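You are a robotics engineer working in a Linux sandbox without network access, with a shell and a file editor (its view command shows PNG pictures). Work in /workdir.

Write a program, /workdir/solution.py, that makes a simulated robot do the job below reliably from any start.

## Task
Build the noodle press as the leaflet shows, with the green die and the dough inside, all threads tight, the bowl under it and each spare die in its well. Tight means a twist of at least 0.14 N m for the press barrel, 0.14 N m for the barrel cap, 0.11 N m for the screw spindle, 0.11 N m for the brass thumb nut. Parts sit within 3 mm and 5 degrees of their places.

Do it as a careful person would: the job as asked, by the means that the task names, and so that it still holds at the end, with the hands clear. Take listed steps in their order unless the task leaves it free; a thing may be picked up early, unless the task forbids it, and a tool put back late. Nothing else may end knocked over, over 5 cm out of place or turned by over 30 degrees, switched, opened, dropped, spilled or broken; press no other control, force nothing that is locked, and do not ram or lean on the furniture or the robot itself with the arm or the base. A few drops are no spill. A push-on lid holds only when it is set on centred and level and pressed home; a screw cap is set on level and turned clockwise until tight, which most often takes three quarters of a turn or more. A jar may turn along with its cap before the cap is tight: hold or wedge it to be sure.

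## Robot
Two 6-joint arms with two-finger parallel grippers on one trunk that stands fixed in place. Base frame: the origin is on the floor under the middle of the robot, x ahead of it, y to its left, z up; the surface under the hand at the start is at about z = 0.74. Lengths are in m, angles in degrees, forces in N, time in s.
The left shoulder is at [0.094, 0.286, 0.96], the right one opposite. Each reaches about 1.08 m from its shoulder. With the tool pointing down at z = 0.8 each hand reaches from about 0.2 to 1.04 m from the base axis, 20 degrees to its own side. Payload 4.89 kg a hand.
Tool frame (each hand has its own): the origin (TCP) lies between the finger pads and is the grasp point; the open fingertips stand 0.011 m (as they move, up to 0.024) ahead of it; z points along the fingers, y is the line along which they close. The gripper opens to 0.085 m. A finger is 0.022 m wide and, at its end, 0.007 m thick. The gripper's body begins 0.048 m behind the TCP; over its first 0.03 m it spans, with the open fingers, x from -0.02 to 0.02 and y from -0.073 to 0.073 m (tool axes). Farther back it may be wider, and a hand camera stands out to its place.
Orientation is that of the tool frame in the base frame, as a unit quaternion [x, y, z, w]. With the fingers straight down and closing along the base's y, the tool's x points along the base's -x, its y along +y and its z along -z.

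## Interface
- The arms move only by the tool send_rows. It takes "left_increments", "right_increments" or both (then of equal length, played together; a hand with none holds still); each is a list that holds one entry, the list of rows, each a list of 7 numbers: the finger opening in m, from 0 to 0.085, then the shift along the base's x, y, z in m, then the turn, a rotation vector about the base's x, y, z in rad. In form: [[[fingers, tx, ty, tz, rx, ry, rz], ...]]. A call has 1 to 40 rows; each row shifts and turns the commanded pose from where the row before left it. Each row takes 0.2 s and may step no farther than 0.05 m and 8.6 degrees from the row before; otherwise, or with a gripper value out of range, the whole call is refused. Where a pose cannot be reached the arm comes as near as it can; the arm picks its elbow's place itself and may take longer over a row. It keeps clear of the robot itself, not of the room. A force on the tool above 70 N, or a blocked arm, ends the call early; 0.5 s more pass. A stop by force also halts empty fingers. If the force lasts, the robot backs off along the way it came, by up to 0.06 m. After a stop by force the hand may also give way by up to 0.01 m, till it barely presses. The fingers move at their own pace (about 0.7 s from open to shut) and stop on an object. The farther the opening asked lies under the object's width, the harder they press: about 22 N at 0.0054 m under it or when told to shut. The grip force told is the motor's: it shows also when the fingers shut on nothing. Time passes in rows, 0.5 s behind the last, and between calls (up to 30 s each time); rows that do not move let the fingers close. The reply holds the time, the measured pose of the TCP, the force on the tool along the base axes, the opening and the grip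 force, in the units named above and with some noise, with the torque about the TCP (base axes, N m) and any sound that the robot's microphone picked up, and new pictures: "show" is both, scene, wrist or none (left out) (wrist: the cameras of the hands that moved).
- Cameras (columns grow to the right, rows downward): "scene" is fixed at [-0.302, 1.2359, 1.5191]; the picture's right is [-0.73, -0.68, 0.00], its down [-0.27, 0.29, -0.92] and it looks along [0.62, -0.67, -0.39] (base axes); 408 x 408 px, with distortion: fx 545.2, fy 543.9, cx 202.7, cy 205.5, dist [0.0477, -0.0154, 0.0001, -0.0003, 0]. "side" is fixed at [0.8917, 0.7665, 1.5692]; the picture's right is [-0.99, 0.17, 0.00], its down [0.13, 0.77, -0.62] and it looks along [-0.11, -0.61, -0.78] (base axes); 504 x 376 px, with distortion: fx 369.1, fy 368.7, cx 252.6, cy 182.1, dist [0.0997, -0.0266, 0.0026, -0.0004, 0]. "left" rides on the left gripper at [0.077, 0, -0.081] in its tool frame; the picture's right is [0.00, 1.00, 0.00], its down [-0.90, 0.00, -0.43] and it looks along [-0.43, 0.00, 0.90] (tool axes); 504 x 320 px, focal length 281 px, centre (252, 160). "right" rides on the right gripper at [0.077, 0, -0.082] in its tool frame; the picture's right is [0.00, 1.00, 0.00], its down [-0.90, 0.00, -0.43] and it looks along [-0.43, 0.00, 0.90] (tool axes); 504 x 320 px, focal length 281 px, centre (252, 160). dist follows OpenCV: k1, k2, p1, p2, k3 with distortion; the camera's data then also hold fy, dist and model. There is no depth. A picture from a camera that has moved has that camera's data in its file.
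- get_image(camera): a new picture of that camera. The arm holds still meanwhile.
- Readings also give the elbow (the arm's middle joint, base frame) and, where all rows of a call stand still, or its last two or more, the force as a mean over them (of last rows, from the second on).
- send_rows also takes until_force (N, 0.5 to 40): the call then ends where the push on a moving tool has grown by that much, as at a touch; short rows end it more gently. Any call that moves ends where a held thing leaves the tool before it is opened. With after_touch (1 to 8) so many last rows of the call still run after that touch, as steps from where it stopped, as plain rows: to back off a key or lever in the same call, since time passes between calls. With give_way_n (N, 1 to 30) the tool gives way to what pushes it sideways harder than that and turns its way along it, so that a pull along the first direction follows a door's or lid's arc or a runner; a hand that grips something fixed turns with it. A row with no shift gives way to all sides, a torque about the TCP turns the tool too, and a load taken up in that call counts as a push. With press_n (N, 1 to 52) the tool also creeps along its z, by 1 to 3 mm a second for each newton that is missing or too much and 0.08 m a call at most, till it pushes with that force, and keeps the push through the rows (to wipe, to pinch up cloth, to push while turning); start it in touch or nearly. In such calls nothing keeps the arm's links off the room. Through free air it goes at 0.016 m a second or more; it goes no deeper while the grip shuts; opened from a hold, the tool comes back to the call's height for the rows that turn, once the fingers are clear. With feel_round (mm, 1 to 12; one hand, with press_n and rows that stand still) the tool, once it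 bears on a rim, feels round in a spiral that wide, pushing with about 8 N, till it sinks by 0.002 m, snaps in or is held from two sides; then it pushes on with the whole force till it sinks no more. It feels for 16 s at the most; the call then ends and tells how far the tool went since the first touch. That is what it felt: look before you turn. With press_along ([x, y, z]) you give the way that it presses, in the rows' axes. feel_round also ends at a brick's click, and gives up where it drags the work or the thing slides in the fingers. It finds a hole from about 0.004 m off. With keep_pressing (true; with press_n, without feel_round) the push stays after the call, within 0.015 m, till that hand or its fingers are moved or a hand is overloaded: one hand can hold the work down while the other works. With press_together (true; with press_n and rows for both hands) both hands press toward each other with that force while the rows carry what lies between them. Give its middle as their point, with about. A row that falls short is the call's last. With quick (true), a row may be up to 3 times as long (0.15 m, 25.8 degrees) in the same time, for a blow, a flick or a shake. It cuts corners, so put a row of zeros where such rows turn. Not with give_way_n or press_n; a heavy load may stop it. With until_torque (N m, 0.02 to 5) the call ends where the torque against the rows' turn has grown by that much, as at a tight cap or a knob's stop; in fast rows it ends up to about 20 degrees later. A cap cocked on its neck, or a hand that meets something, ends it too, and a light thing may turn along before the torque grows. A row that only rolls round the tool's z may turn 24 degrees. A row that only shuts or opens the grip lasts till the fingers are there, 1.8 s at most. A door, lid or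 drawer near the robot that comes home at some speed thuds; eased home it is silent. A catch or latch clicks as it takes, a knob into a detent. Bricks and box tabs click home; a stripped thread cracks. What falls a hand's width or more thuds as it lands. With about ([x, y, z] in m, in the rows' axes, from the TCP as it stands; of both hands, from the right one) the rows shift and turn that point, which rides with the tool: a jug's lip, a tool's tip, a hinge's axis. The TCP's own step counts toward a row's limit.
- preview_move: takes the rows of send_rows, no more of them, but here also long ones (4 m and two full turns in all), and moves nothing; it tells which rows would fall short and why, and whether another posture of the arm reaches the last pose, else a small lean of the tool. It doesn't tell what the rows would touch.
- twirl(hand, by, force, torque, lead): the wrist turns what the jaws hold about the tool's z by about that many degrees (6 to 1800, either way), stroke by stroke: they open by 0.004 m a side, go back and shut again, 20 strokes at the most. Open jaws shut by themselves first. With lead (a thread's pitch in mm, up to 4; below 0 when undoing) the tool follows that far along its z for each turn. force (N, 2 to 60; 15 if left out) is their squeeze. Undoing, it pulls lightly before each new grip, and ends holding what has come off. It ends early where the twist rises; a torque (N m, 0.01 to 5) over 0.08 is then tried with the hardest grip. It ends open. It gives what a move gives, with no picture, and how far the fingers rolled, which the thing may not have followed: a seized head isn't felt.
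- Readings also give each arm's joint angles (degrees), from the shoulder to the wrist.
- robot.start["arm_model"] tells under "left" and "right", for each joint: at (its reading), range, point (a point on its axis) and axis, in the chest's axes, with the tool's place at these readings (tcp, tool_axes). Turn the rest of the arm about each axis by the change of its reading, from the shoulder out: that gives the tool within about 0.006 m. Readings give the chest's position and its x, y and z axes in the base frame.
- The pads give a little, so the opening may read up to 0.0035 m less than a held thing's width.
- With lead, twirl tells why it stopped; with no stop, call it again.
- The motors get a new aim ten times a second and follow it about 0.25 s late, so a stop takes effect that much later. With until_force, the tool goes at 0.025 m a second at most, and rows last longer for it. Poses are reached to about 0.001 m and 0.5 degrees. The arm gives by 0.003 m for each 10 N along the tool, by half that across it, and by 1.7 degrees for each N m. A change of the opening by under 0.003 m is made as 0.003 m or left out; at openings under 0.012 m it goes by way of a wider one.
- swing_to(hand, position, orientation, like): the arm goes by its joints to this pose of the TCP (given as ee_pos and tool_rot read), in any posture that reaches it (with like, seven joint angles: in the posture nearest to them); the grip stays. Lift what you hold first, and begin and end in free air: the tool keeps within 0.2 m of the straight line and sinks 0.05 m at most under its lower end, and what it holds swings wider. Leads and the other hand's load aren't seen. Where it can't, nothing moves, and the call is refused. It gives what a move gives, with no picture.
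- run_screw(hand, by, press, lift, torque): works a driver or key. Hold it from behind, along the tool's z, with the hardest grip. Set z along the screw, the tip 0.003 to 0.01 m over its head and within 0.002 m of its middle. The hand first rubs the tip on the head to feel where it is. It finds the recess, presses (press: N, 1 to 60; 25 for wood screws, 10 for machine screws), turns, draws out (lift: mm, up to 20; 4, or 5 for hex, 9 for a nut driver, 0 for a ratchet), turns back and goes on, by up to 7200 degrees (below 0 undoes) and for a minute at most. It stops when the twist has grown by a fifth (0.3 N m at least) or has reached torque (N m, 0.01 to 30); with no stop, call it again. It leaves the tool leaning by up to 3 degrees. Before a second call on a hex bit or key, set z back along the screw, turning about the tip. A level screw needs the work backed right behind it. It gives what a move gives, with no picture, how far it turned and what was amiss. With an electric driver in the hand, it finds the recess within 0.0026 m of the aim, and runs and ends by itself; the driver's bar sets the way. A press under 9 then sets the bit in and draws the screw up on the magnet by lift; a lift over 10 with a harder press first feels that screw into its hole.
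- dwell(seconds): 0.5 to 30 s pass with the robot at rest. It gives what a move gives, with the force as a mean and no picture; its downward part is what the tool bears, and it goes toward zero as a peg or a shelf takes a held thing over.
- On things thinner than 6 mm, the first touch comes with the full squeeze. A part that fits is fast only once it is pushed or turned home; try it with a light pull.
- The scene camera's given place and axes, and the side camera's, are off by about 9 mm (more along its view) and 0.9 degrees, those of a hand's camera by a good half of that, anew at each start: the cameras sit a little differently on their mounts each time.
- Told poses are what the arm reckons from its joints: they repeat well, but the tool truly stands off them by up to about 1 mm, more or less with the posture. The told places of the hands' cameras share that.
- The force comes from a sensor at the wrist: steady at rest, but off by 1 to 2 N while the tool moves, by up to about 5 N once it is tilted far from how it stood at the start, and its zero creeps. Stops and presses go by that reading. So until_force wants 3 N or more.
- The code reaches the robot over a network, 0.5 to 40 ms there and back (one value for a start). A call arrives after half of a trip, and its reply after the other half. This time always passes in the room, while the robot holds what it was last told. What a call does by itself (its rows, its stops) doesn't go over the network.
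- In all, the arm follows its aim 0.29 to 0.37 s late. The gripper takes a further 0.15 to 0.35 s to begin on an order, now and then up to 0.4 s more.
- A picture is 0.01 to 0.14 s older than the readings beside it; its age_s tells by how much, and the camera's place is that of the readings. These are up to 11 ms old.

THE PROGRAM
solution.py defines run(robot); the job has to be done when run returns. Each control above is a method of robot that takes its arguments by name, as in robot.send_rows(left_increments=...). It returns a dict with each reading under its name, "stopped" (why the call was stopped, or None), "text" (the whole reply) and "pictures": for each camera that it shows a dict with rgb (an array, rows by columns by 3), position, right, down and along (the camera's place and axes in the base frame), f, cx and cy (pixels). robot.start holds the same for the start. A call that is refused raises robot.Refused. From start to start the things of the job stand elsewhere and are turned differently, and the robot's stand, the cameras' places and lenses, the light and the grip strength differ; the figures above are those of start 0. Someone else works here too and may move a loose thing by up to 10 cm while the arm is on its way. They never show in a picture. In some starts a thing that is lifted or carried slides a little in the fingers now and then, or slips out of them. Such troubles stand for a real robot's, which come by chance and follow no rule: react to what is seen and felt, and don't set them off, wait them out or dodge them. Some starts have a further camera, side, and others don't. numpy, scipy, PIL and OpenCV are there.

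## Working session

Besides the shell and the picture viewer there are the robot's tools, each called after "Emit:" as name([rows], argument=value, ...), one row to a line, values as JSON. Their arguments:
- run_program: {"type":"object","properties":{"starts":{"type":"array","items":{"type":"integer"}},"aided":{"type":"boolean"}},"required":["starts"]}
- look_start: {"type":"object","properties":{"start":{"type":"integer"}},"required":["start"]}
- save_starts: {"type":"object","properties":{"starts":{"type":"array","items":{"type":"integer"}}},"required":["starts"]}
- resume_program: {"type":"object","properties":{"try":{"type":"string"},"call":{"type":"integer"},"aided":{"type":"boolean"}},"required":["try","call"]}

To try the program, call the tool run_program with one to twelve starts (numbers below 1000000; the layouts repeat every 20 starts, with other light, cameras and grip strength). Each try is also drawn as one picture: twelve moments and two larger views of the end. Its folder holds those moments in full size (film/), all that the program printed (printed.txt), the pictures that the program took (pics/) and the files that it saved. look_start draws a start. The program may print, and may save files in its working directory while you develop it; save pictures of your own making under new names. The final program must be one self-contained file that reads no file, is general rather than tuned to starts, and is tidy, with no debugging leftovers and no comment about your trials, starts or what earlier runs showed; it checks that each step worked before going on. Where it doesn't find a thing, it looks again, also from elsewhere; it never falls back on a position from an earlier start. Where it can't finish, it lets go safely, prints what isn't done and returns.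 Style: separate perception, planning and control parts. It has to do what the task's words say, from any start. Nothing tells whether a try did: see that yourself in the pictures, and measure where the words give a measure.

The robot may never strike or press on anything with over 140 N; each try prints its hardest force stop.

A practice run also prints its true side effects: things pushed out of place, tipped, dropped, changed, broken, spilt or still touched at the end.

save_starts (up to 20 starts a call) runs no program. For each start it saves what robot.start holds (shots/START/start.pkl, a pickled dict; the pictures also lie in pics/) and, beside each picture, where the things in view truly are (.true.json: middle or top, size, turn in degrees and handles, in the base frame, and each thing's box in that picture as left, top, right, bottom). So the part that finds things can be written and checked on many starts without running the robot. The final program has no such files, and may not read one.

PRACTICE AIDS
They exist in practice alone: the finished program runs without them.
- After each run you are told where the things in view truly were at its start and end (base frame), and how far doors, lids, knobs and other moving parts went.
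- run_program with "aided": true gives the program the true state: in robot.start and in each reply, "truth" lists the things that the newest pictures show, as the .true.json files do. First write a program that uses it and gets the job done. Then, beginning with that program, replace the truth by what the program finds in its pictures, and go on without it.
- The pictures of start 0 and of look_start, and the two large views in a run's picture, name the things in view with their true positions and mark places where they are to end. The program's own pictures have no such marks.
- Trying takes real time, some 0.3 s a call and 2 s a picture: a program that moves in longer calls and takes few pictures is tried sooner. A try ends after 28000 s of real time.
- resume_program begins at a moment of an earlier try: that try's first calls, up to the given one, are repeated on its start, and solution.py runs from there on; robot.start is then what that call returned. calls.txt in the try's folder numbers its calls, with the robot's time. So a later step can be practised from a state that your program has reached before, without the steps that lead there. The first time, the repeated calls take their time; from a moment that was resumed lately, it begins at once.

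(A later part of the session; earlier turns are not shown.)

```bash
cd /workdir && cat src/30_view.py src/35_fit.py
```

```text
# ----------------------------------------------------------------------------
# Perception: pictures of the hands' cameras
# ----------------------------------------------------------------------------
# Hues are (log red/green, log green/blue), counted from the hue of the table top.
HUES = {'wood': [(0.0, 0.0), (0.03, 0.08), (-0.03, -0.08), (0.07, 0.02)],
        'pale': [(-0.17, -0.32), (-0.11, -0.22), (-0.22, -0.45)],
        'brass': [(0.02, 0.28), (0.08, 0.5), (0.17, 0.7), (-0.08, 0.3)],
        'orange': [(0.35, 0.2), (0.45, 0.45), (0.6, 0.7)],
        'brown': [(0.2, -0.1), (0.25, 0.1), (0.14, -0.2)],
        'red': [(0.5, -0.25), (0.75, -0.25), (1.0, -0.2)],
        'green': [(-0.75, 0.1), (-0.5, 0.05)],
        'mint': [(-0.55, -0.15), (-0.42, -0.2)],
        'blue': [(-0.75, -0.92), (-0.5, -0.8)]}


def paint(mask, polygon):
    hull = cv2.convexHull(np.round(np.clip(polygon, -3000, 3000) * 4).astype(np.int32))
    cv2.fillConvexPoly(mask, hull, 1, shift=2)


def grown(mask, pixels):
    return cv2.dilate(mask, cv2.getStructuringElement(cv2.MORPH_ELLIPSE, (2 * pixels + 1,) * 2))


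class Camera:
    """A hand's camera: how it really sits on its mount, and the hue in which it shows the table."""

    def __init__(self):
        self.mount = np.eye(4)
        self.calibrated = False
        self.wood = np.zeros(2)

    def learn_wood(self, views):
        hues = np.vstack([view.hues[::4, ::4][view.image[::4, ::4, 1] > 60] for view in views])
        self.wood = np.median(hues[(hues[:, 0] > 0.04) & (hues[:, 0] < 0.4) & (hues[:, 1] > 0.18)], axis=0)


class View:
    """One picture, with the place of the camera that took it."""
    DIRECTIONS = 8

    def __init__(self, picture, camera, tool, opening):
        axes = np.column_stack([picture['right'], picture['down'], picture['along']])
        self.told = pose(picture['position'], Rotation.from_matrix(axes).as_matrix())
        self.focal, self.centre = picture['f'], np.array([picture['cx'], picture['cy']]) - 0.5
        self.image = cv2.GaussianBlur(picture['rgb'].astype(np.float32), (0, 0), 0.6)
        self.size = np.array(self.image.shape[1::-1])
        self.camera, self.tool, self.opening = camera, tool, opening
        self.finger_masks = {}

    @property
    def pose(self):
        return self.told @ self.camera.mount

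    @property
    def eye(self):
        return self.pose[:3, 3]

    def pixels(self, local):
        return local[..., :2] / np.maximum(local[..., 2:], 0.01) * self.focal + self.centre

    def project(self, points):
        return self.pixels(apply(inverse(self.pose), points))

    def normals(self, points, tangents):
        along = unit(self.project(points + 0.1 * MM * tangents) - self.project(points))
        return along[:, ::-1] * [-1, 1]

    def silhouette(self, hulls, place):
        mask = np.zeros(self.image.shape[:2], np.uint8)
        for hull in hulls:
            local = apply(inverse(self.pose) @ place, hull)
            if (local[:, 2] > 0.01).sum() > 2:
                paint(mask, self.pixels(local))
        return mask

    @property
    def free(self):
        """The pixels that neither the fingers nor the picture's border spoil."""
        margin = 3 if self.camera.calibrated else 16
        if margin not in self.finger_masks:
            mask = 1 - grown(self.silhouette(finger_hulls(self.opening), self.tool), margin)
            mask[:2], mask[-2:], mask[:, :2], mask[:, -2:] = 0, 0, 0, 0
            self.finger_masks[margin] = mask
        return self.finger_masks[margin]

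    def cells(self, pixels):
        column, row = np.moveaxis(np.clip(np.round(pixels), 0, self.size - 1).astype(int), -1, 0)
        return row, column

    def shows(self, points):
        return self.free[self.cells(self.project(points))] > 0

    @cached_property
    def steepness(self):
        """For every pixel, the cosine of the angle between its ray and straight down."""
        rays = (lattice(*map(np.arange, self.size[::-1]))[:, ::-1] - self.centre) / self.focal
        downward = unit(np.c_[rays, np.ones(len(rays))]) @ self.told[:3, :3].T @ -UP
        return downward.reshape(self.size[::-1]).astype(np.float32)

    @cached_property
    def hues(self):
        logs = np.log(self.image + 6)
        return logs[..., :2] - logs[..., 1:]

    @cached_property
    def shares(self):
        """For each colour, how well every pixel fits it, from 0 to 255."""
        hues = self.hues - self.camera.wood.astype(np.float32)
        misfits = np.array([np.min([np.hypot(hues[..., 0] - u, 0.8 * (hues[..., 1] - v)) for u, v in samples], axis=0)
                            for samples in HUES.values()])
        odds = np.exp((misfits.min(axis=0) - misfits) / 0.025)
        shares = dict(zip(HUES, (255 * odds / odds.sum(axis=0)).astype(np.uint8)))
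        brightness = self.image.sum(axis=2)
        darkness = 1 - brightness / (cv2.medianBlur((brightness / 3).astype(np.uint8), 31) * 3.0 + 1)
        shares['dark'] = (255 * np.clip((darkness - 0.35) / 0.2, 0, 1)).astype(np.uint8)
        return shares

    def share(self, colours):
        return sum(self.shares[colour] for colour in colours).astype(np.float32) / 255

    @cached_property
    def edge_maps(self):
        """For each direction of an edge's normal, how clearly such an edge passes by every pixel."""
        dx, dy = (cv2.Sobel(self.image, cv2.CV_32F, *order, ksize=3) / 8 for order in ((1, 0), (0, 1)))
        angles = np.arange(self.DIRECTIONS) * np.pi / self.DIRECTIONS
        slopes = np.array([np.linalg.norm(dx * np.float32(np.cos(a)) + dy * np.float32(np.sin(a)), axis=2)
                           for a in angles])
        across = np.maximum(slopes - 1.2 * np.roll(slopes, self.DIRECTIONS // 2, axis=0), 0)
        return np.array([cv2.GaussianBlur(255 * layer / (layer + 8), (0, 0), 0.8) * self.free
                         for layer in across]).astype(np.uint8)


class Imprint:
    """The edges of a held thing as the hand's camera showed them when the fingers had shut on it."""
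    REACH = 40

    def __init__(self, view, thing, place):
        self.rows, self.columns = np.nonzero(grown(view.silhouette(thing.shape.hulls, place), 2) & view.free)
        self.pattern = self.sample(view, 0)

    def sample(self, view, shift):
        edges = view.edge_maps[:, np.clip(self.rows + shift, 0, view.size[1] - 1), self.columns].ravel()
        return unit(edges - edges.mean())

    def slide(self, view):
        """By how many pixels the thing has slid since then, or None where the picture no longer shows it."""
        likeness = [self.pattern @ self.sample(view, shift) for shift in range(-self.REACH, self.REACH + 1)]
        return abs(int(np.argmax(likeness)) - self.REACH) if max(likeness) > 0.28 else None


# ----------------------------------------------------------------------------
# Perception: fitting a thing's edges to pictures
# ----------------------------------------------------------------------------
class Scene:
    """Where the things are known to be. Mounted parts ride with the stand."""

    def __init__(self, table):
        self.table = table
        self.top = None
        self.places = {}
        self.mounted = []
        self.lost = {}      # for each thing that has gone astray, the points at which to look first

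    def put(self, thing, place):
        if thing is STAND and self.mounted:
            shift = place @ inverse(self.places[STAND])
            self.places.update({part: shift @ self.places[part] for part in self.mounted})
        self.places[thing] = place
        self.lost.pop(thing, None)

    def lose(self, thing, *likely):
        self.lost[thing] = [*likely, thing.middle(self.places[thing])]
        if thing not in (STAND, LEAFLET):
            del self.places[thing]

    def on_stand(self, at, height):
        return self.places[STAND] @ pose(np.array([*at, height]) * MM)

    def ground_of(self, thing):
        """The stand for a thing that rests on its board, None for one on the table."""
        return STAND if apply(self.places[thing], thing.shape.corners)[:, 2].min() > self.table + 0.01 else None

    def group(self, thing):
        """The shapes that move as one with a thing, each with its pose in the thing's frame."""
        riders = self.mounted if thing is STAND else []
        return [(thing.shape, np.eye(4))] + [(part.shape, inverse(self.places[STAND]) @ self.places[part])
                                             for part in riders]

    def others(self, thing):
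        apart = [thing, *self.lost] + (self.mounted if thing is STAND or STAND in self.lost else [])
        return [(other.shape, place) for other, place in self.places.items() if other not in apart]


@dataclass
class Leeway:
    """How far a thing may be from where it is expected: a shift along two axes and a turn about the third."""
    shift: float
    turn: float = 0.0
    axes: np.ndarray = None
    lift: float = 0.1 * MM
    tilt: float = 0.01

    def __post_init__(self):
        self.axes = np.eye(3) if self.axes is None else self.axes

    def stiffness(self):
        spread = [self.shift, self.shift, self.lift, *np.radians([self.tilt, self.tilt, self.turn + 0.01])]
        frame = np.kron(np.eye(2), self.axes)
        return frame @ np.diag(1 / np.square(spread)) @ frame.T


def resting_leeway(thing, place, shift):
    """The leeway of a thing that rests on a level surface."""
    turns = thing.period or angle_between(place[:3, 2], UP) % 170 > 10
    return Leeway(shift, np.degrees(0.6 * shift / thing.shape.radius) if turns else 0.0)


@dataclass
class Sighting:
    place: np.ndarray
    support: float      # the share of the edges in view that the pictures confirm
    seen: float         # the share of the edges that is in view, in the best picture


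class Outline:
    """The edges that one view would show of a thing that is at about this place."""

    def __init__(self, view, thing, place, scene):
        self.view, self.hub = view, thing.shape.middle
        group = scene.group(thing)
        screens = [(shape, place @ relative) for shape, relative in group] + scene.others(thing)
        columns, whole = [], 0.0
        for shape, relative in group:
            points, tangents, weights = shape.visible_edges(apply(inverse(place @ relative), view.eye))
            whole += weights.sum()
            points, tangents = apply(relative, points), tangents @ relative[:3, :3].T
            world = apply(place, points)
            seen = view.shows(world)
            for screen, at in screens:
                if screen is not shape and seen.any() and self.in_line(screen, at, thing, place):
                    seen[seen] = ~screen.hides(apply(inverse(at), world[seen]), apply(inverse(at), view.eye))
            columns.append((points[seen], tangents[seen], weights[seen]))
        self.points, self.tangents, self.weights = (np.concatenate(column) for column in zip(*columns))
        self.seen = self.weights.sum() / max(whole, 1e-6)

    def in_line(self, screen, at, thing, place):
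        first, second = apply(at, screen.middle) - self.view.eye, thing.middle(place) - self.view.eye
        widths = [screen.radius / np.linalg.norm(first), thing.shape.radius / np.linalg.norm(second)]
        return np.radians(angle_between(first, second)) < np.arcsin(np.minimum(widths, 1)).sum()

    def votes(self, place, shifts):
        """How well the picture's edges agree with the outline, for each shift of the place."""
        view, every = self.view, len(self.points) // 160 + 1
        points = apply(place, self.points[::every])
        normals = view.normals(points, self.tangents[::every] @ place[:3, :3].T)
        layers = np.round(np.arctan2(normals[:, 1], normals[:, 0]) / np.pi * view.DIRECTIONS).astype(np.int32)
        local = apply(inverse(view.pose), points).astype(np.float32)
        moves = (shifts @ view.pose[:3, :3]).astype(np.float32)
        scale = view.focal / np.maximum(local[:, 2] + moves[:, 2:], 0.01)
        columns, rows = (np.clip((local[:, k] + moves[:, k, None]) * scale + float(view.centre[k] + 0.5),
                                 0, int(view.size[k] - 1)).astype(np.int32) for k in (0, 1))
        return view.edge_maps[layers % view.DIRECTIONS, rows, columns] @ (every * self.weights[::every])

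    def match(self, place, reach):
        """Finds the picture's edge beside every point, at most reach pixels away."""
        points = apply(place, self.points)
        pixels = self.view.project(points)
        self.normals = self.view.normals(points, self.tangents @ place[:3, :3].T)
        offsets = steps(reach + 0.5, 0.25)
        probes = (pixels[:, None] + offsets[:, None] * self.normals[:, None]).astype(np.float32)
        profiles = cv2.remap(self.view.image, probes[..., 0], probes[..., 1], cv2.INTER_CUBIC,
                             borderMode=cv2.BORDER_REPLICATE)
        slopes, offsets = np.linalg.norm(profiles[:, 4:] - profiles[:, :-4], axis=2), offsets[2:-2]
        best = (slopes * np.exp(-0.5 * (offsets / reach) ** 2)).argmax(axis=1)
        strength = slopes[np.arange(len(best)), best] * (best > 0) * (best < len(offsets) - 1)
        self.found = pixels + offsets[best, None] * self.normals
        self.clarity = strength ** 2 / (strength ** 2 + 8 ** 2)

    def equations(self, place, tolerance):
        """The matches' misses and weights, and how the misses follow a twist of the thing and of the camera."""
        view, world = self.view, apply(place, self.points)
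        local = apply(inverse(view.pose), world)
        misses = np.sum(self.normals * (self.found - view.pixels(local)), axis=1)
        weights = self.weights * self.clarity / (1 + (misses / tolerance) ** 2)
        inward = -np.sum(self.normals * local[:, :2], axis=1) / local[:, 2]
        by_local = np.c_[self.normals, inward] * view.focal / local[:, 2:]
        by_world = by_local @ view.pose[:3, :3].T
        by_thing = np.c_[by_world, np.cross(world - apply(place, self.hub), by_world)]
        return misses, weights, by_thing, -np.c_[by_local, np.cross(local, by_local)]


def nudged(thing, place, step):
    return shifted(turned_about(place, thing.middle(place), twist(step)[:3, :3]), step[:3])


def outlines_of(views, thing, place, scene):
    outlines = [Outline(view, thing, place, scene) for view in views]
    return [outline for outline in outlines if len(outline.points) >= 8]


def support_of(outlines, place):
    for outline in outlines:
        outline.match(place, 2.0)
    confirmed = sum(outline.equations(place, 1.0)[1].sum() for outline in outlines)
    return confirmed / max(sum(outline.weights.sum() for outline in outlines), 1e-6)


def align(views, thing, guess, scene, leeway):
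    """The place within the leeway at which the outline gathers the most votes."""
    pixel = min(np.linalg.norm(thing.middle(guess) - view.eye) / view.focal for view in views)
    reach = steps(leeway.shift, max(1.5 * pixel, leeway.shift / 14))
    lifts = steps(leeway.lift, 4 * MM) if leeway.lift > 2 * MM else [0.0]
    shifts = lattice(reach, reach, lifts) @ leeway.axes.T
    outlines, best, most = outlines_of(views, thing, guess, scene), guess, 0.0
    for angle in steps(leeway.turn, np.degrees(2.5 * pixel / thing.shape.radius)) if outlines else ():
        place = turned_about(guess, thing.middle(guess), turn(leeway.axes[:, 2], angle))
        votes = sum(outline.votes(place, shifts) for outline in outlines)
        if votes.max() > most:
            best, most = shifted(place, shifts[votes.argmax()]), votes.max()
    return best


def locate(views, thing, guess, scene, leeway):
    """Fits a thing near the guess: first by votes, then by least squares on the matched edges."""
    place = align(views, thing, guess, scene, leeway)
    stiffness, total = leeway.stiffness(), np.zeros(6)
    for reaches in ((3.0, 2.5), (2.0, 1.5, 1.5)):
        outlines = outlines_of(views, thing, place, scene)
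        if not outlines:
            return Sighting(place, 0.0, 0.0)
        for reach in reaches:
            normal, pull = stiffness.copy(), -stiffness @ total
            for outline in outlines:
                outline.match(place, reach)
                misses, weights, by_thing, _ = outline.equations(place, 0.4 * reach)
                normal += by_thing.T @ (weights[:, None] * by_thing) / EDGE_REDUNDANCY
                pull += by_thing.T @ (weights * misses) / EDGE_REDUNDANCY
            step = np.linalg.solve(normal, pull)
            place, total = nudged(thing, place, step), total + step
    return Sighting(place, support_of(outlines, place), max(outline.seen for outline in outlines))


EDGE_REDUNDANCY = 4.0


def calibrate(camera, views, scene):
    """Finds the camera's mount and the stand's place from views all round the stand. Returns the worst support."""
    place = scene.places[STAND]
    outlines = []
    for view in views:
        own = locate([view], STAND, place, scene, Leeway(0.024, 2.5, lift=0.024, tilt=1.0)).place
        for outline in outlines_of([view], STAND, own, scene):
            outline.match(own, 2.0)
            outlines.append(outline)
    stiffness = np.diag(1 / np.square([0.05, 0.05, 1e-5, 1e-5, 1e-5, 0.1, 0.005, 0.005, 0.005, 0.01, 0.01, 0.01]))
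    total = np.zeros(12)
    for tolerance in (30, 10, 4, 2, 1.2, 1.0, 0.8, 0.6, 0.6):
        normal, pull = stiffness.copy(), -stiffness @ total
        for outline in outlines:
            if tolerance < 2:
                outline.match(place, 2.5 * tolerance)
            misses, weights, by_thing, by_mount = outline.equations(place, tolerance)
            slopes = np.c_[by_thing, by_mount]
            normal += slopes.T @ (weights[:, None] * slopes) / EDGE_REDUNDANCY
            pull += slopes.T @ (weights * misses) / EDGE_REDUNDANCY
        step = np.linalg.solve(normal, pull)
        place, camera.mount, total = nudged(STAND, place, step[:6]), camera.mount @ twist(step[6:]), total + step
    return place, [support_of([outline], place) for outline in outlines]
```

```bash
cd /workdir && cat src/40_search.py src/75_lookout.py
```

```text
# ----------------------------------------------------------------------------
# Perception: searching the table for a thing
# ----------------------------------------------------------------------------
MAP_CELL = 3 * MM
MAP_CORNER = np.array([0.2, -0.75])
MAP_SIZE = (350, 500)


def resting_pose(thing, posture, yaw=0.0):
    """How a thing rests on a level surface at z = 0, its middle over the origin."""
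    tilt, height = {'upright': (0, 0), 'flipped': (180, thing.height), 'lying': thing.lying}[posture]
    place = pose(height * UP, turn('z', yaw) @ turn('y', tilt))
    return shifted(place, -apply(place, thing.mark.middle) * [1, 1, 0])


def unexplained(view, thing, scene, ground=None):
    """The pixels that show neither the fingers nor a known thing other than this one and its ground."""
    mask = np.zeros_like(view.free)
    for shape, place in scene.others(thing):
        if not (ground and shape is ground.shape):
            mask |= view.silhouette(shape.hulls, place)
    return view.free & (1 - grown(mask, 1))


def colour_map(views, masks, colours, height):
    """How much every cell of a level plane shows the colours, as a mean over the views."""
    total, weight = np.zeros((2, *MAP_SIZE[::-1]), np.float32)
    cells = np.array([[MAP_CELL, 0, MAP_CORNER[0]], [0, MAP_CELL, MAP_CORNER[1]], [0, 0, height], [0, 0, 1]])
    for view, mask in zip(views, masks):
        lens = np.array([[view.focal, 0, view.centre[0]], [0, view.focal, view.centre[1]], [0, 0, 1]])
        to_pixels = lens @ (inverse(view.pose) @ cells)[:3]
        trust = mask * view.steepness ** 6 * (view.steepness > 0.5)
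        ahead = (np.arange(MAP_SIZE[0]) * to_pixels[2, 0] + np.arange(MAP_SIZE[1])[:, None] * to_pixels[2, 1]
                 + to_pixels[2, 2]) > 0
        for layer, source in ((total, trust * view.share(colours)), (weight, trust)):
            layer += ahead * cv2.warpPerspective(source, to_pixels, MAP_SIZE,
                                                 flags=cv2.INTER_LINEAR | cv2.WARP_INVERSE_MAP)
    return total / (weight + 0.002)


def table_top(views, height):
    """The cells of the map that lie on the table: the hull of the largest wooden area."""
    wood = (colour_map(views, [view.free for view in views], ('wood',), height) > 0.6).astype(np.uint8)
    _, labels, areas, _ = cv2.connectedComponentsWithStats(cv2.erode(wood, np.ones((5, 5), np.uint8)))
    top = np.zeros_like(wood)
    paint(top, np.argwhere(labels == 1 + areas[1:, cv2.CC_STAT_AREA].argmax())[:, ::-1])
    return top


def footprint_kernel(points):
    """Weights that reward a colour on the points' footprint and count against it just outside."""
    reach = int(np.abs(points[:, :2]).max() / MAP_CELL) + 6
    inside = np.zeros((2 * reach + 1,) * 2, np.uint8)
    columns, rows = np.round(points[:, :2] / MAP_CELL).astype(int).T + reach
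    inside[rows, columns] = 1
    inside = cv2.morphologyEx(inside, cv2.MORPH_CLOSE, np.ones((3, 3), np.uint8))
    ring = grown(inside, 4) - grown(inside, 1)
    return (inside / inside.sum() - 0.7 * ring / ring.sum()).astype(np.float32)


def candidates(views, masks, thing, posture, level, region, count):
    """The places at which the colours in the views suggest the thing, the likeliest first."""
    mark = thing.mark
    period = 360 if posture == 'lying' else thing.period
    spacing = 6 if mark.radius > 0.1 else 12
    rests = [raised(resting_pose(thing, posture, yaw), level) for yaw in np.arange(0, max(period, 1), spacing)]
    height = np.percentile(apply(rests[0], mark.filling)[:, 2], 70)
    colour = colour_map(views, masks, thing.colours, height)
    fits = np.array([cv2.filter2D(colour, -1, footprint_kernel(apply(rest, mark.filling))) for rest in rests])
    best = fits.max(axis=0) * region
    places = []
    while len(places) < count and best.max() > 0.22:
        row, column = np.unravel_index(best.argmax(), best.shape)
        cv2.circle(best, (int(column), int(row)), int(0.5 * thing.shape.radius / MAP_CELL) + 2, 0, -1)
        places.append(shifted(rests[fits[:, row, column].argmax()],
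                              [*(MAP_CORNER + MAP_CELL * np.array([column, row])), 0]))
    return places


def colour_agreement(views, masks, thing, place):
    """How well the thing's colours fill its outline at this place, less how far they spill over it."""
    inner, outer = [np.zeros(0)], [np.zeros(1)]
    for view, mask in zip(views, masks):
        share = view.share(thing.colours)
        cells = view.cells(view.project(apply(place, thing.mark.filling)))
        inner.append(share[cells][mask[cells] > 0])
        silhouette = view.silhouette(thing.shape.hulls, place)
        outer.append(share[(grown(silhouette, 6) > grown(silhouette, 2)) & (mask > 0)])
    inner, outer = np.concatenate(inner), np.concatenate(outer)
    return float(inner.mean() - 1.5 * outer.mean()) if len(inner) else 0.0


def best_views(views, masks, thing, place, count):
    """The views that show the most of a thing from nearest by."""
    points = apply(place, thing.mark.filling[::7])
    worth = [mask[view.cells(view.project(points))].mean() ** 2 / np.linalg.norm(thing.middle(place) - view.eye) ** 2
             for view, mask in zip(views, masks)]
    chosen = [i for i in np.argsort(worth)[::-1][:count] if worth[i] > 0.2 * max(worth)]
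    return [views[i] for i in chosen], [masks[i] for i in chosen]


def level_of(ground, scene):
    """The height of the table or, given the stand, of its board, and the cells of the map that it covers."""
    if ground is None:
        return scene.table, scene.top
    corners, region = apply(scene.places[ground], ground.shape.hulls[0]), np.zeros_like(scene.top)
    paint(region, (corners[:, :2] - MAP_CORNER) / MAP_CELL)
    return corners[:, 2].max(), region


def search(views, thing, scene, postures, ground=None):
    """The place at which colours and edges speak most for the thing, with its score."""
    masks = [unexplained(view, thing, scene, ground) for view in views]
    calibrated = all(view.camera.calibrated for view in views)
    best, top = None, 0.0
    for posture in postures:
        places = candidates(views, masks, thing, posture, *level_of(ground, scene), 5)
        if posture == 'lying' or thing.period == 360:
            places += [turned_about(place, apply(place, thing.mark.middle), turn('z', 180)) for place in places[:3]]
        for guess in places:
            chosen, free = best_views(views, masks, thing, guess, 3 if calibrated else 1)
            if not chosen:
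                continue
            turning = 45 if thing.period == 90 else 12 if thing.period or posture == 'lying' else 0
            leeway = Leeway(max(0.009, 0.16 * thing.shape.radius), turning, lift=0.0005 if calibrated else 0.012)
            sighting = locate(chosen, thing, guess, scene, leeway)
            colour = colour_agreement(chosen, free, thing, sighting.place)
            score = sighting.support * max(colour, 0) * min(1.0, sighting.seen / 0.5)
            if score > top:
                best, top = sighting.place, score
    return best, top


def find_leaflet(views, scene):
    """The leaflet faces the robot: it is a wide block that is not wood, with wood before it and at its sides."""
    masks = [unexplained(view, LEAFLET, scene) for view in views]
    wood = colour_map(views, masks, ('wood',), scene.table)
    other = colour_map(views, masks, [colour for colour in HUES if colour != 'wood'], scene.table) * scene.top
    across, cell = steps(0.2, 0.01), MAP_CELL
    areas = [(other, lattice(across, np.arange(0.005, 0.09, 0.01))),
             (wood, lattice(across, np.arange(-0.035, 0, 0.01))),
             (wood, lattice([-0.24, -0.22, 0.22, 0.24], [-0.005, 0.005, 0.015]))]
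    guess, best = None, 0.0
    for yaw in -90 + steps(45, 3):
        fit = 0
        for colour, points in areas:
            kernel = np.zeros((171, 171), np.float32)
            columns, rows = np.round(points @ turn('z', yaw)[:2, :2].T / cell).astype(int).T + 85
            kernel[rows, columns] = 1 / len(points)
            fit = fit + cv2.filter2D(colour, -1, kernel, borderType=cv2.BORDER_CONSTANT) / len(areas)
        if fit.max() > best:
            row, column = np.unravel_index(fit.argmax(), fit.shape)
            guess, best = pose([*(MAP_CORNER + cell * np.array([column, row])), scene.table], turn('z', yaw)), fit.max()
    return locate(views, LEAFLET, guess, scene, Leeway(0.03, 4.0)).place, float(best)


# ----------------------------------------------------------------------------
# Control: moving the cameras and keeping the scene up to date
# ----------------------------------------------------------------------------
class Lookout:
    FOUND = 0.40            # the score from which a search has found a thing
    CONFIRMED = 0.50        # the support from which a thing is where it was expected
    SEEN_HOME = 0.42        # the same for a part in its place, which the press half hides
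    SURVEY = [(0.42, 0.12, None), (0.42, 0.44, None), (0.68, 0.44, None), (0.68, 0.13, None),
              (0.90, 0.12, 160), (0.90, 0.42, 160)]
    ROUND_THE_STAND = [(135, -20, -0.05, 0.05), (135, 0, 0, 0), (45, 0, 0, 0), (0, 20, -0.08, 0.02),
                       (-45, 0, 0, 0), (-90, 0, -0.07, 0.06), (-135, 0, 0, 0)]

    def __init__(self, arms, scene):
        self.arms, self.scene = arms, scene

    def views_from(self, arm, tools, clearance=0.02):
        """Pictures from those of the tool poses that the arm can get to."""
        self.arms.use(arm.space)
        views = []
        for tool in tools:
            if tool is not None and arm.space.room([tool], arm.opening, load=arm.load) > clearance:
                arm.travel(tool)
                views.append(self.picture(arm))
        return views

    def picture(self, arm):
        if arm.load:
            self.scene.put(arm.load.thing, arm.pose @ arm.load.in_hand)
        return arm.picture()

    def survey(self, offset=0.0):
        """Pictures of the whole table from above, each arm taking its own half."""
        views = []
        for arm in self.arms.in_turn():
            tools, space = [], arm.space
            for x, y, back in self.SURVEY:
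                eye = np.array([x - offset, (y - offset) * space.sign, self.scene.table + 0.41])
                axes = (tool_axes(space.kinematics.outward(eye - [0.1, 0, 0]) + back * space.sign, -22) if back
                        else tool_axes(0, -15))
                choices = [pose(eye + rise * UP - axes @ CAMERA_AT, axes) for rise in (0, 0.03, 0.06)]
                tools.append(next((t for t in choices if space.room([t], arm.opening, load=arm.load) > 0.02), None))
            views += self.views_from(arm, tools)
        return views

    def begin(self):
        """Finds the stand and the leaflet, calibrates both cameras on the stand, then finds the loose things."""
        scene, views = self.scene, []
        for arm in self.arms.both:
            arm.set_jaws(FULLY_OPEN)
        self.arms.use(self.arms.both[0].space)
        for offset in (0.0, 0.05, -0.03):
            views += self.survey(offset)
            for arm in self.arms.both:
                arm.camera.learn_wood([view for view in views if view.camera is arm.camera])
            scene.top = table_top(views, scene.table)
            if self.spot(views, STAND):
                break
        else:
            raise Mishap('the stand is nowhere to be seen')
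        leaflet, score = find_leaflet(views, scene)
        if score > 0.8:
            scene.put(LEAFLET, leaflet)
        for arm in self.arms.in_turn():
            self.calibrate(arm)
        if LEAFLET in scene.places:
            scene.put(LEAFLET, locate(views, LEAFLET, leaflet, scene, Leeway(0.012, 2.0)).place)
        for thing in LOOSE_THINGS:
            if not self.spot(views, thing, ('lying' if thing in LIE_AT_FIRST else 'upright',)):
                scene.lost[thing] = []

    def calibrate(self, arm):
        kinematics = arm.space.kinematics
        for _ in range(4):
            over = self.scene.on_stand((-20, 0), 160)[:3, 3]
            spoke = (over - kinematics.base) * [1, 1, 0]
            over -= unit(spoke) * max(0.0, np.linalg.norm(spoke) - 0.85)
            views = self.views_from(arm, [pose(over + out * unit(spoke) + rise * UP,
                                               tool_axes(kinematics.outward(over) + yaw * arm.space.sign, lean))
                                          for yaw, lean, out, rise in self.ROUND_THE_STAND])
            place, supports = calibrate(arm.camera, views, self.scene)
            if len(supports) >= 4 and min(supports) > 0.55:
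                self.scene.put(STAND, place)
                arm.camera.calibrated = True
                return
            arm.camera.mount = np.eye(4)
            self.scene.lose(STAND)
            self.find(STAND)
        raise Mishap(f'the {arm.side} camera could not be calibrated')

    def spot(self, views, thing, postures=None, ground=None):
        """Searches the pictures for a thing and enters it in the scene. Returns whether it was found."""
        if thing is LEAFLET:
            place, score = find_leaflet(views, self.scene)
            score -= 0.4
        else:
            place, score = search(views, thing, self.scene, postures or thing.postures, ground)
        if score >= self.FOUND:
            self.scene.put(thing, raised(place, self.scene.table - place[2, 3]) if thing is STAND else place)
        return score >= self.FOUND

    def face(self, point, distance, slant, yaw):
        """Brings a camera to look at a point. Returns its arm, or None where neither can."""
        for arm in self.arms.in_turn():
            tool = arm.space.vantage(point, distance, slant, yaw, arm.opening, arm.load)
            if tool is not None:
                self.arms.use(arm.space).travel(tool)
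                return arm
        return None

    def views_of(self, point, distance, slant, yaws):
        point = np.array([*point[:2], self.scene.table])
        return [self.picture(arm) for yaw in yaws if (arm := self.face(point, distance, slant, yaw))]

    def find(self, thing):
        """Looks for a lost thing: on the press if it was there, where else it has been, and then everywhere."""
        scene, points, views = self.scene, self.scene.lost[thing], []
        for step in STEPS:
            if step.thing is thing and any(level_distance(pose(point), step.place(scene)) < 0.02 for point in points):
                scene.put(thing, step.place(scene))
                if self.sees_home(step) or thing not in scene.lost:
                    return True
        for yaw, point in itertools.product((0, 120), points):
            views += self.views_of(point, 0.36, 0, [yaw])
            if views and self.spot(views, thing):
                break
        for offset in (0.0, 0.05):
            if thing in scene.lost:
                views += self.survey(offset)
                for other in list(scene.lost):
                    self.spot(views, other)
            if thing in scene.lost and thing.width:
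                self.spot(views, thing, ground=STAND)
        if thing in scene.lost:
            return False
        if thing.flips and (close := self.views_of(thing.middle(scene.places[thing]), 0.17, 30, (0, 120))):
            self.spot(close, thing, ground=scene.ground_of(thing))
        return True

    def find_lost(self, *needed):
        """Finds all that has gone astray. A thing that is not needed is given up after one search."""
        for thing in set(needed) - set(self.scene.places):
            self.scene.lost.setdefault(thing, [])
        while self.scene.lost:
            thing = STAND if STAND in self.scene.lost else next(iter(self.scene.lost))
            if not self.find(thing):
                if thing is STAND or thing in needed:
                    raise Mishap(f'the {thing.name} is nowhere to be seen')
                del self.scene.lost[thing]

    def look(self, arm, target=None, doubtful=None):
        """Takes a picture, measures the target in it, and notes which of the things in view have gone."""
        scene, view = self.scene, self.picture(arm)
        for thing, place in list(scene.places.items()):
            if thing in (*scene.mounted, *scene.lost, doubtful, arm.load and arm.load.thing):
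                continue
            if thing is target or self.in_plain_view(view, thing, place):
                sighting = locate([view], thing, place, scene, resting_leeway(thing, place, 6 * MM))
                if sighting.support < (self.CONFIRMED if thing is target else 0.8 * self.CONFIRMED):
                    scene.lose(thing)
                elif thing is target:
                    scene.put(thing, sighting.place)
        return view

    def in_plain_view(self, view, thing, place):
        ray = thing.middle(place) - view.eye
        return (np.linalg.norm(ray) < 0.4 and angle_between(ray, -UP) < 55
                and Outline(view, thing, place, self.scene).seen > (0.45 if thing is STAND else 0.7))

    def sees_home(self, step):
        """Measures from up to three sides whether a part is in its place. If not, notes where it is instead."""
        scene, thing = self.scene, step.thing
        best = Sighting(None, 0.0, 0.0)
        for yaw in (None, 0, 120, -120):
            arm = self.arms.out if yaw is None else self.face(thing.middle(step.place(scene)), 0.19, 20, yaw)
            view = arm and self.look(arm, STAND, thing)
            if STAND in scene.lost:
                self.find_lost()
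            elif view:
                home = step.place(scene)
                sighting = locate([view], thing, home, scene, step.leeway)
                if sighting.support > self.SEEN_HOME and sighting.seen > 0.25 and step.accepts(home, sighting.place):
                    scene.put(thing, pose(home[:3, 3], sighting.place[:3, :3]))
                    return True
                best = max(best, sighting, key=lambda s: s.support * min(s.seen, 0.4))
        if best.support > self.CONFIRMED:
            scene.put(thing, best.place)
        else:
            scene.lose(thing)
        return False
```

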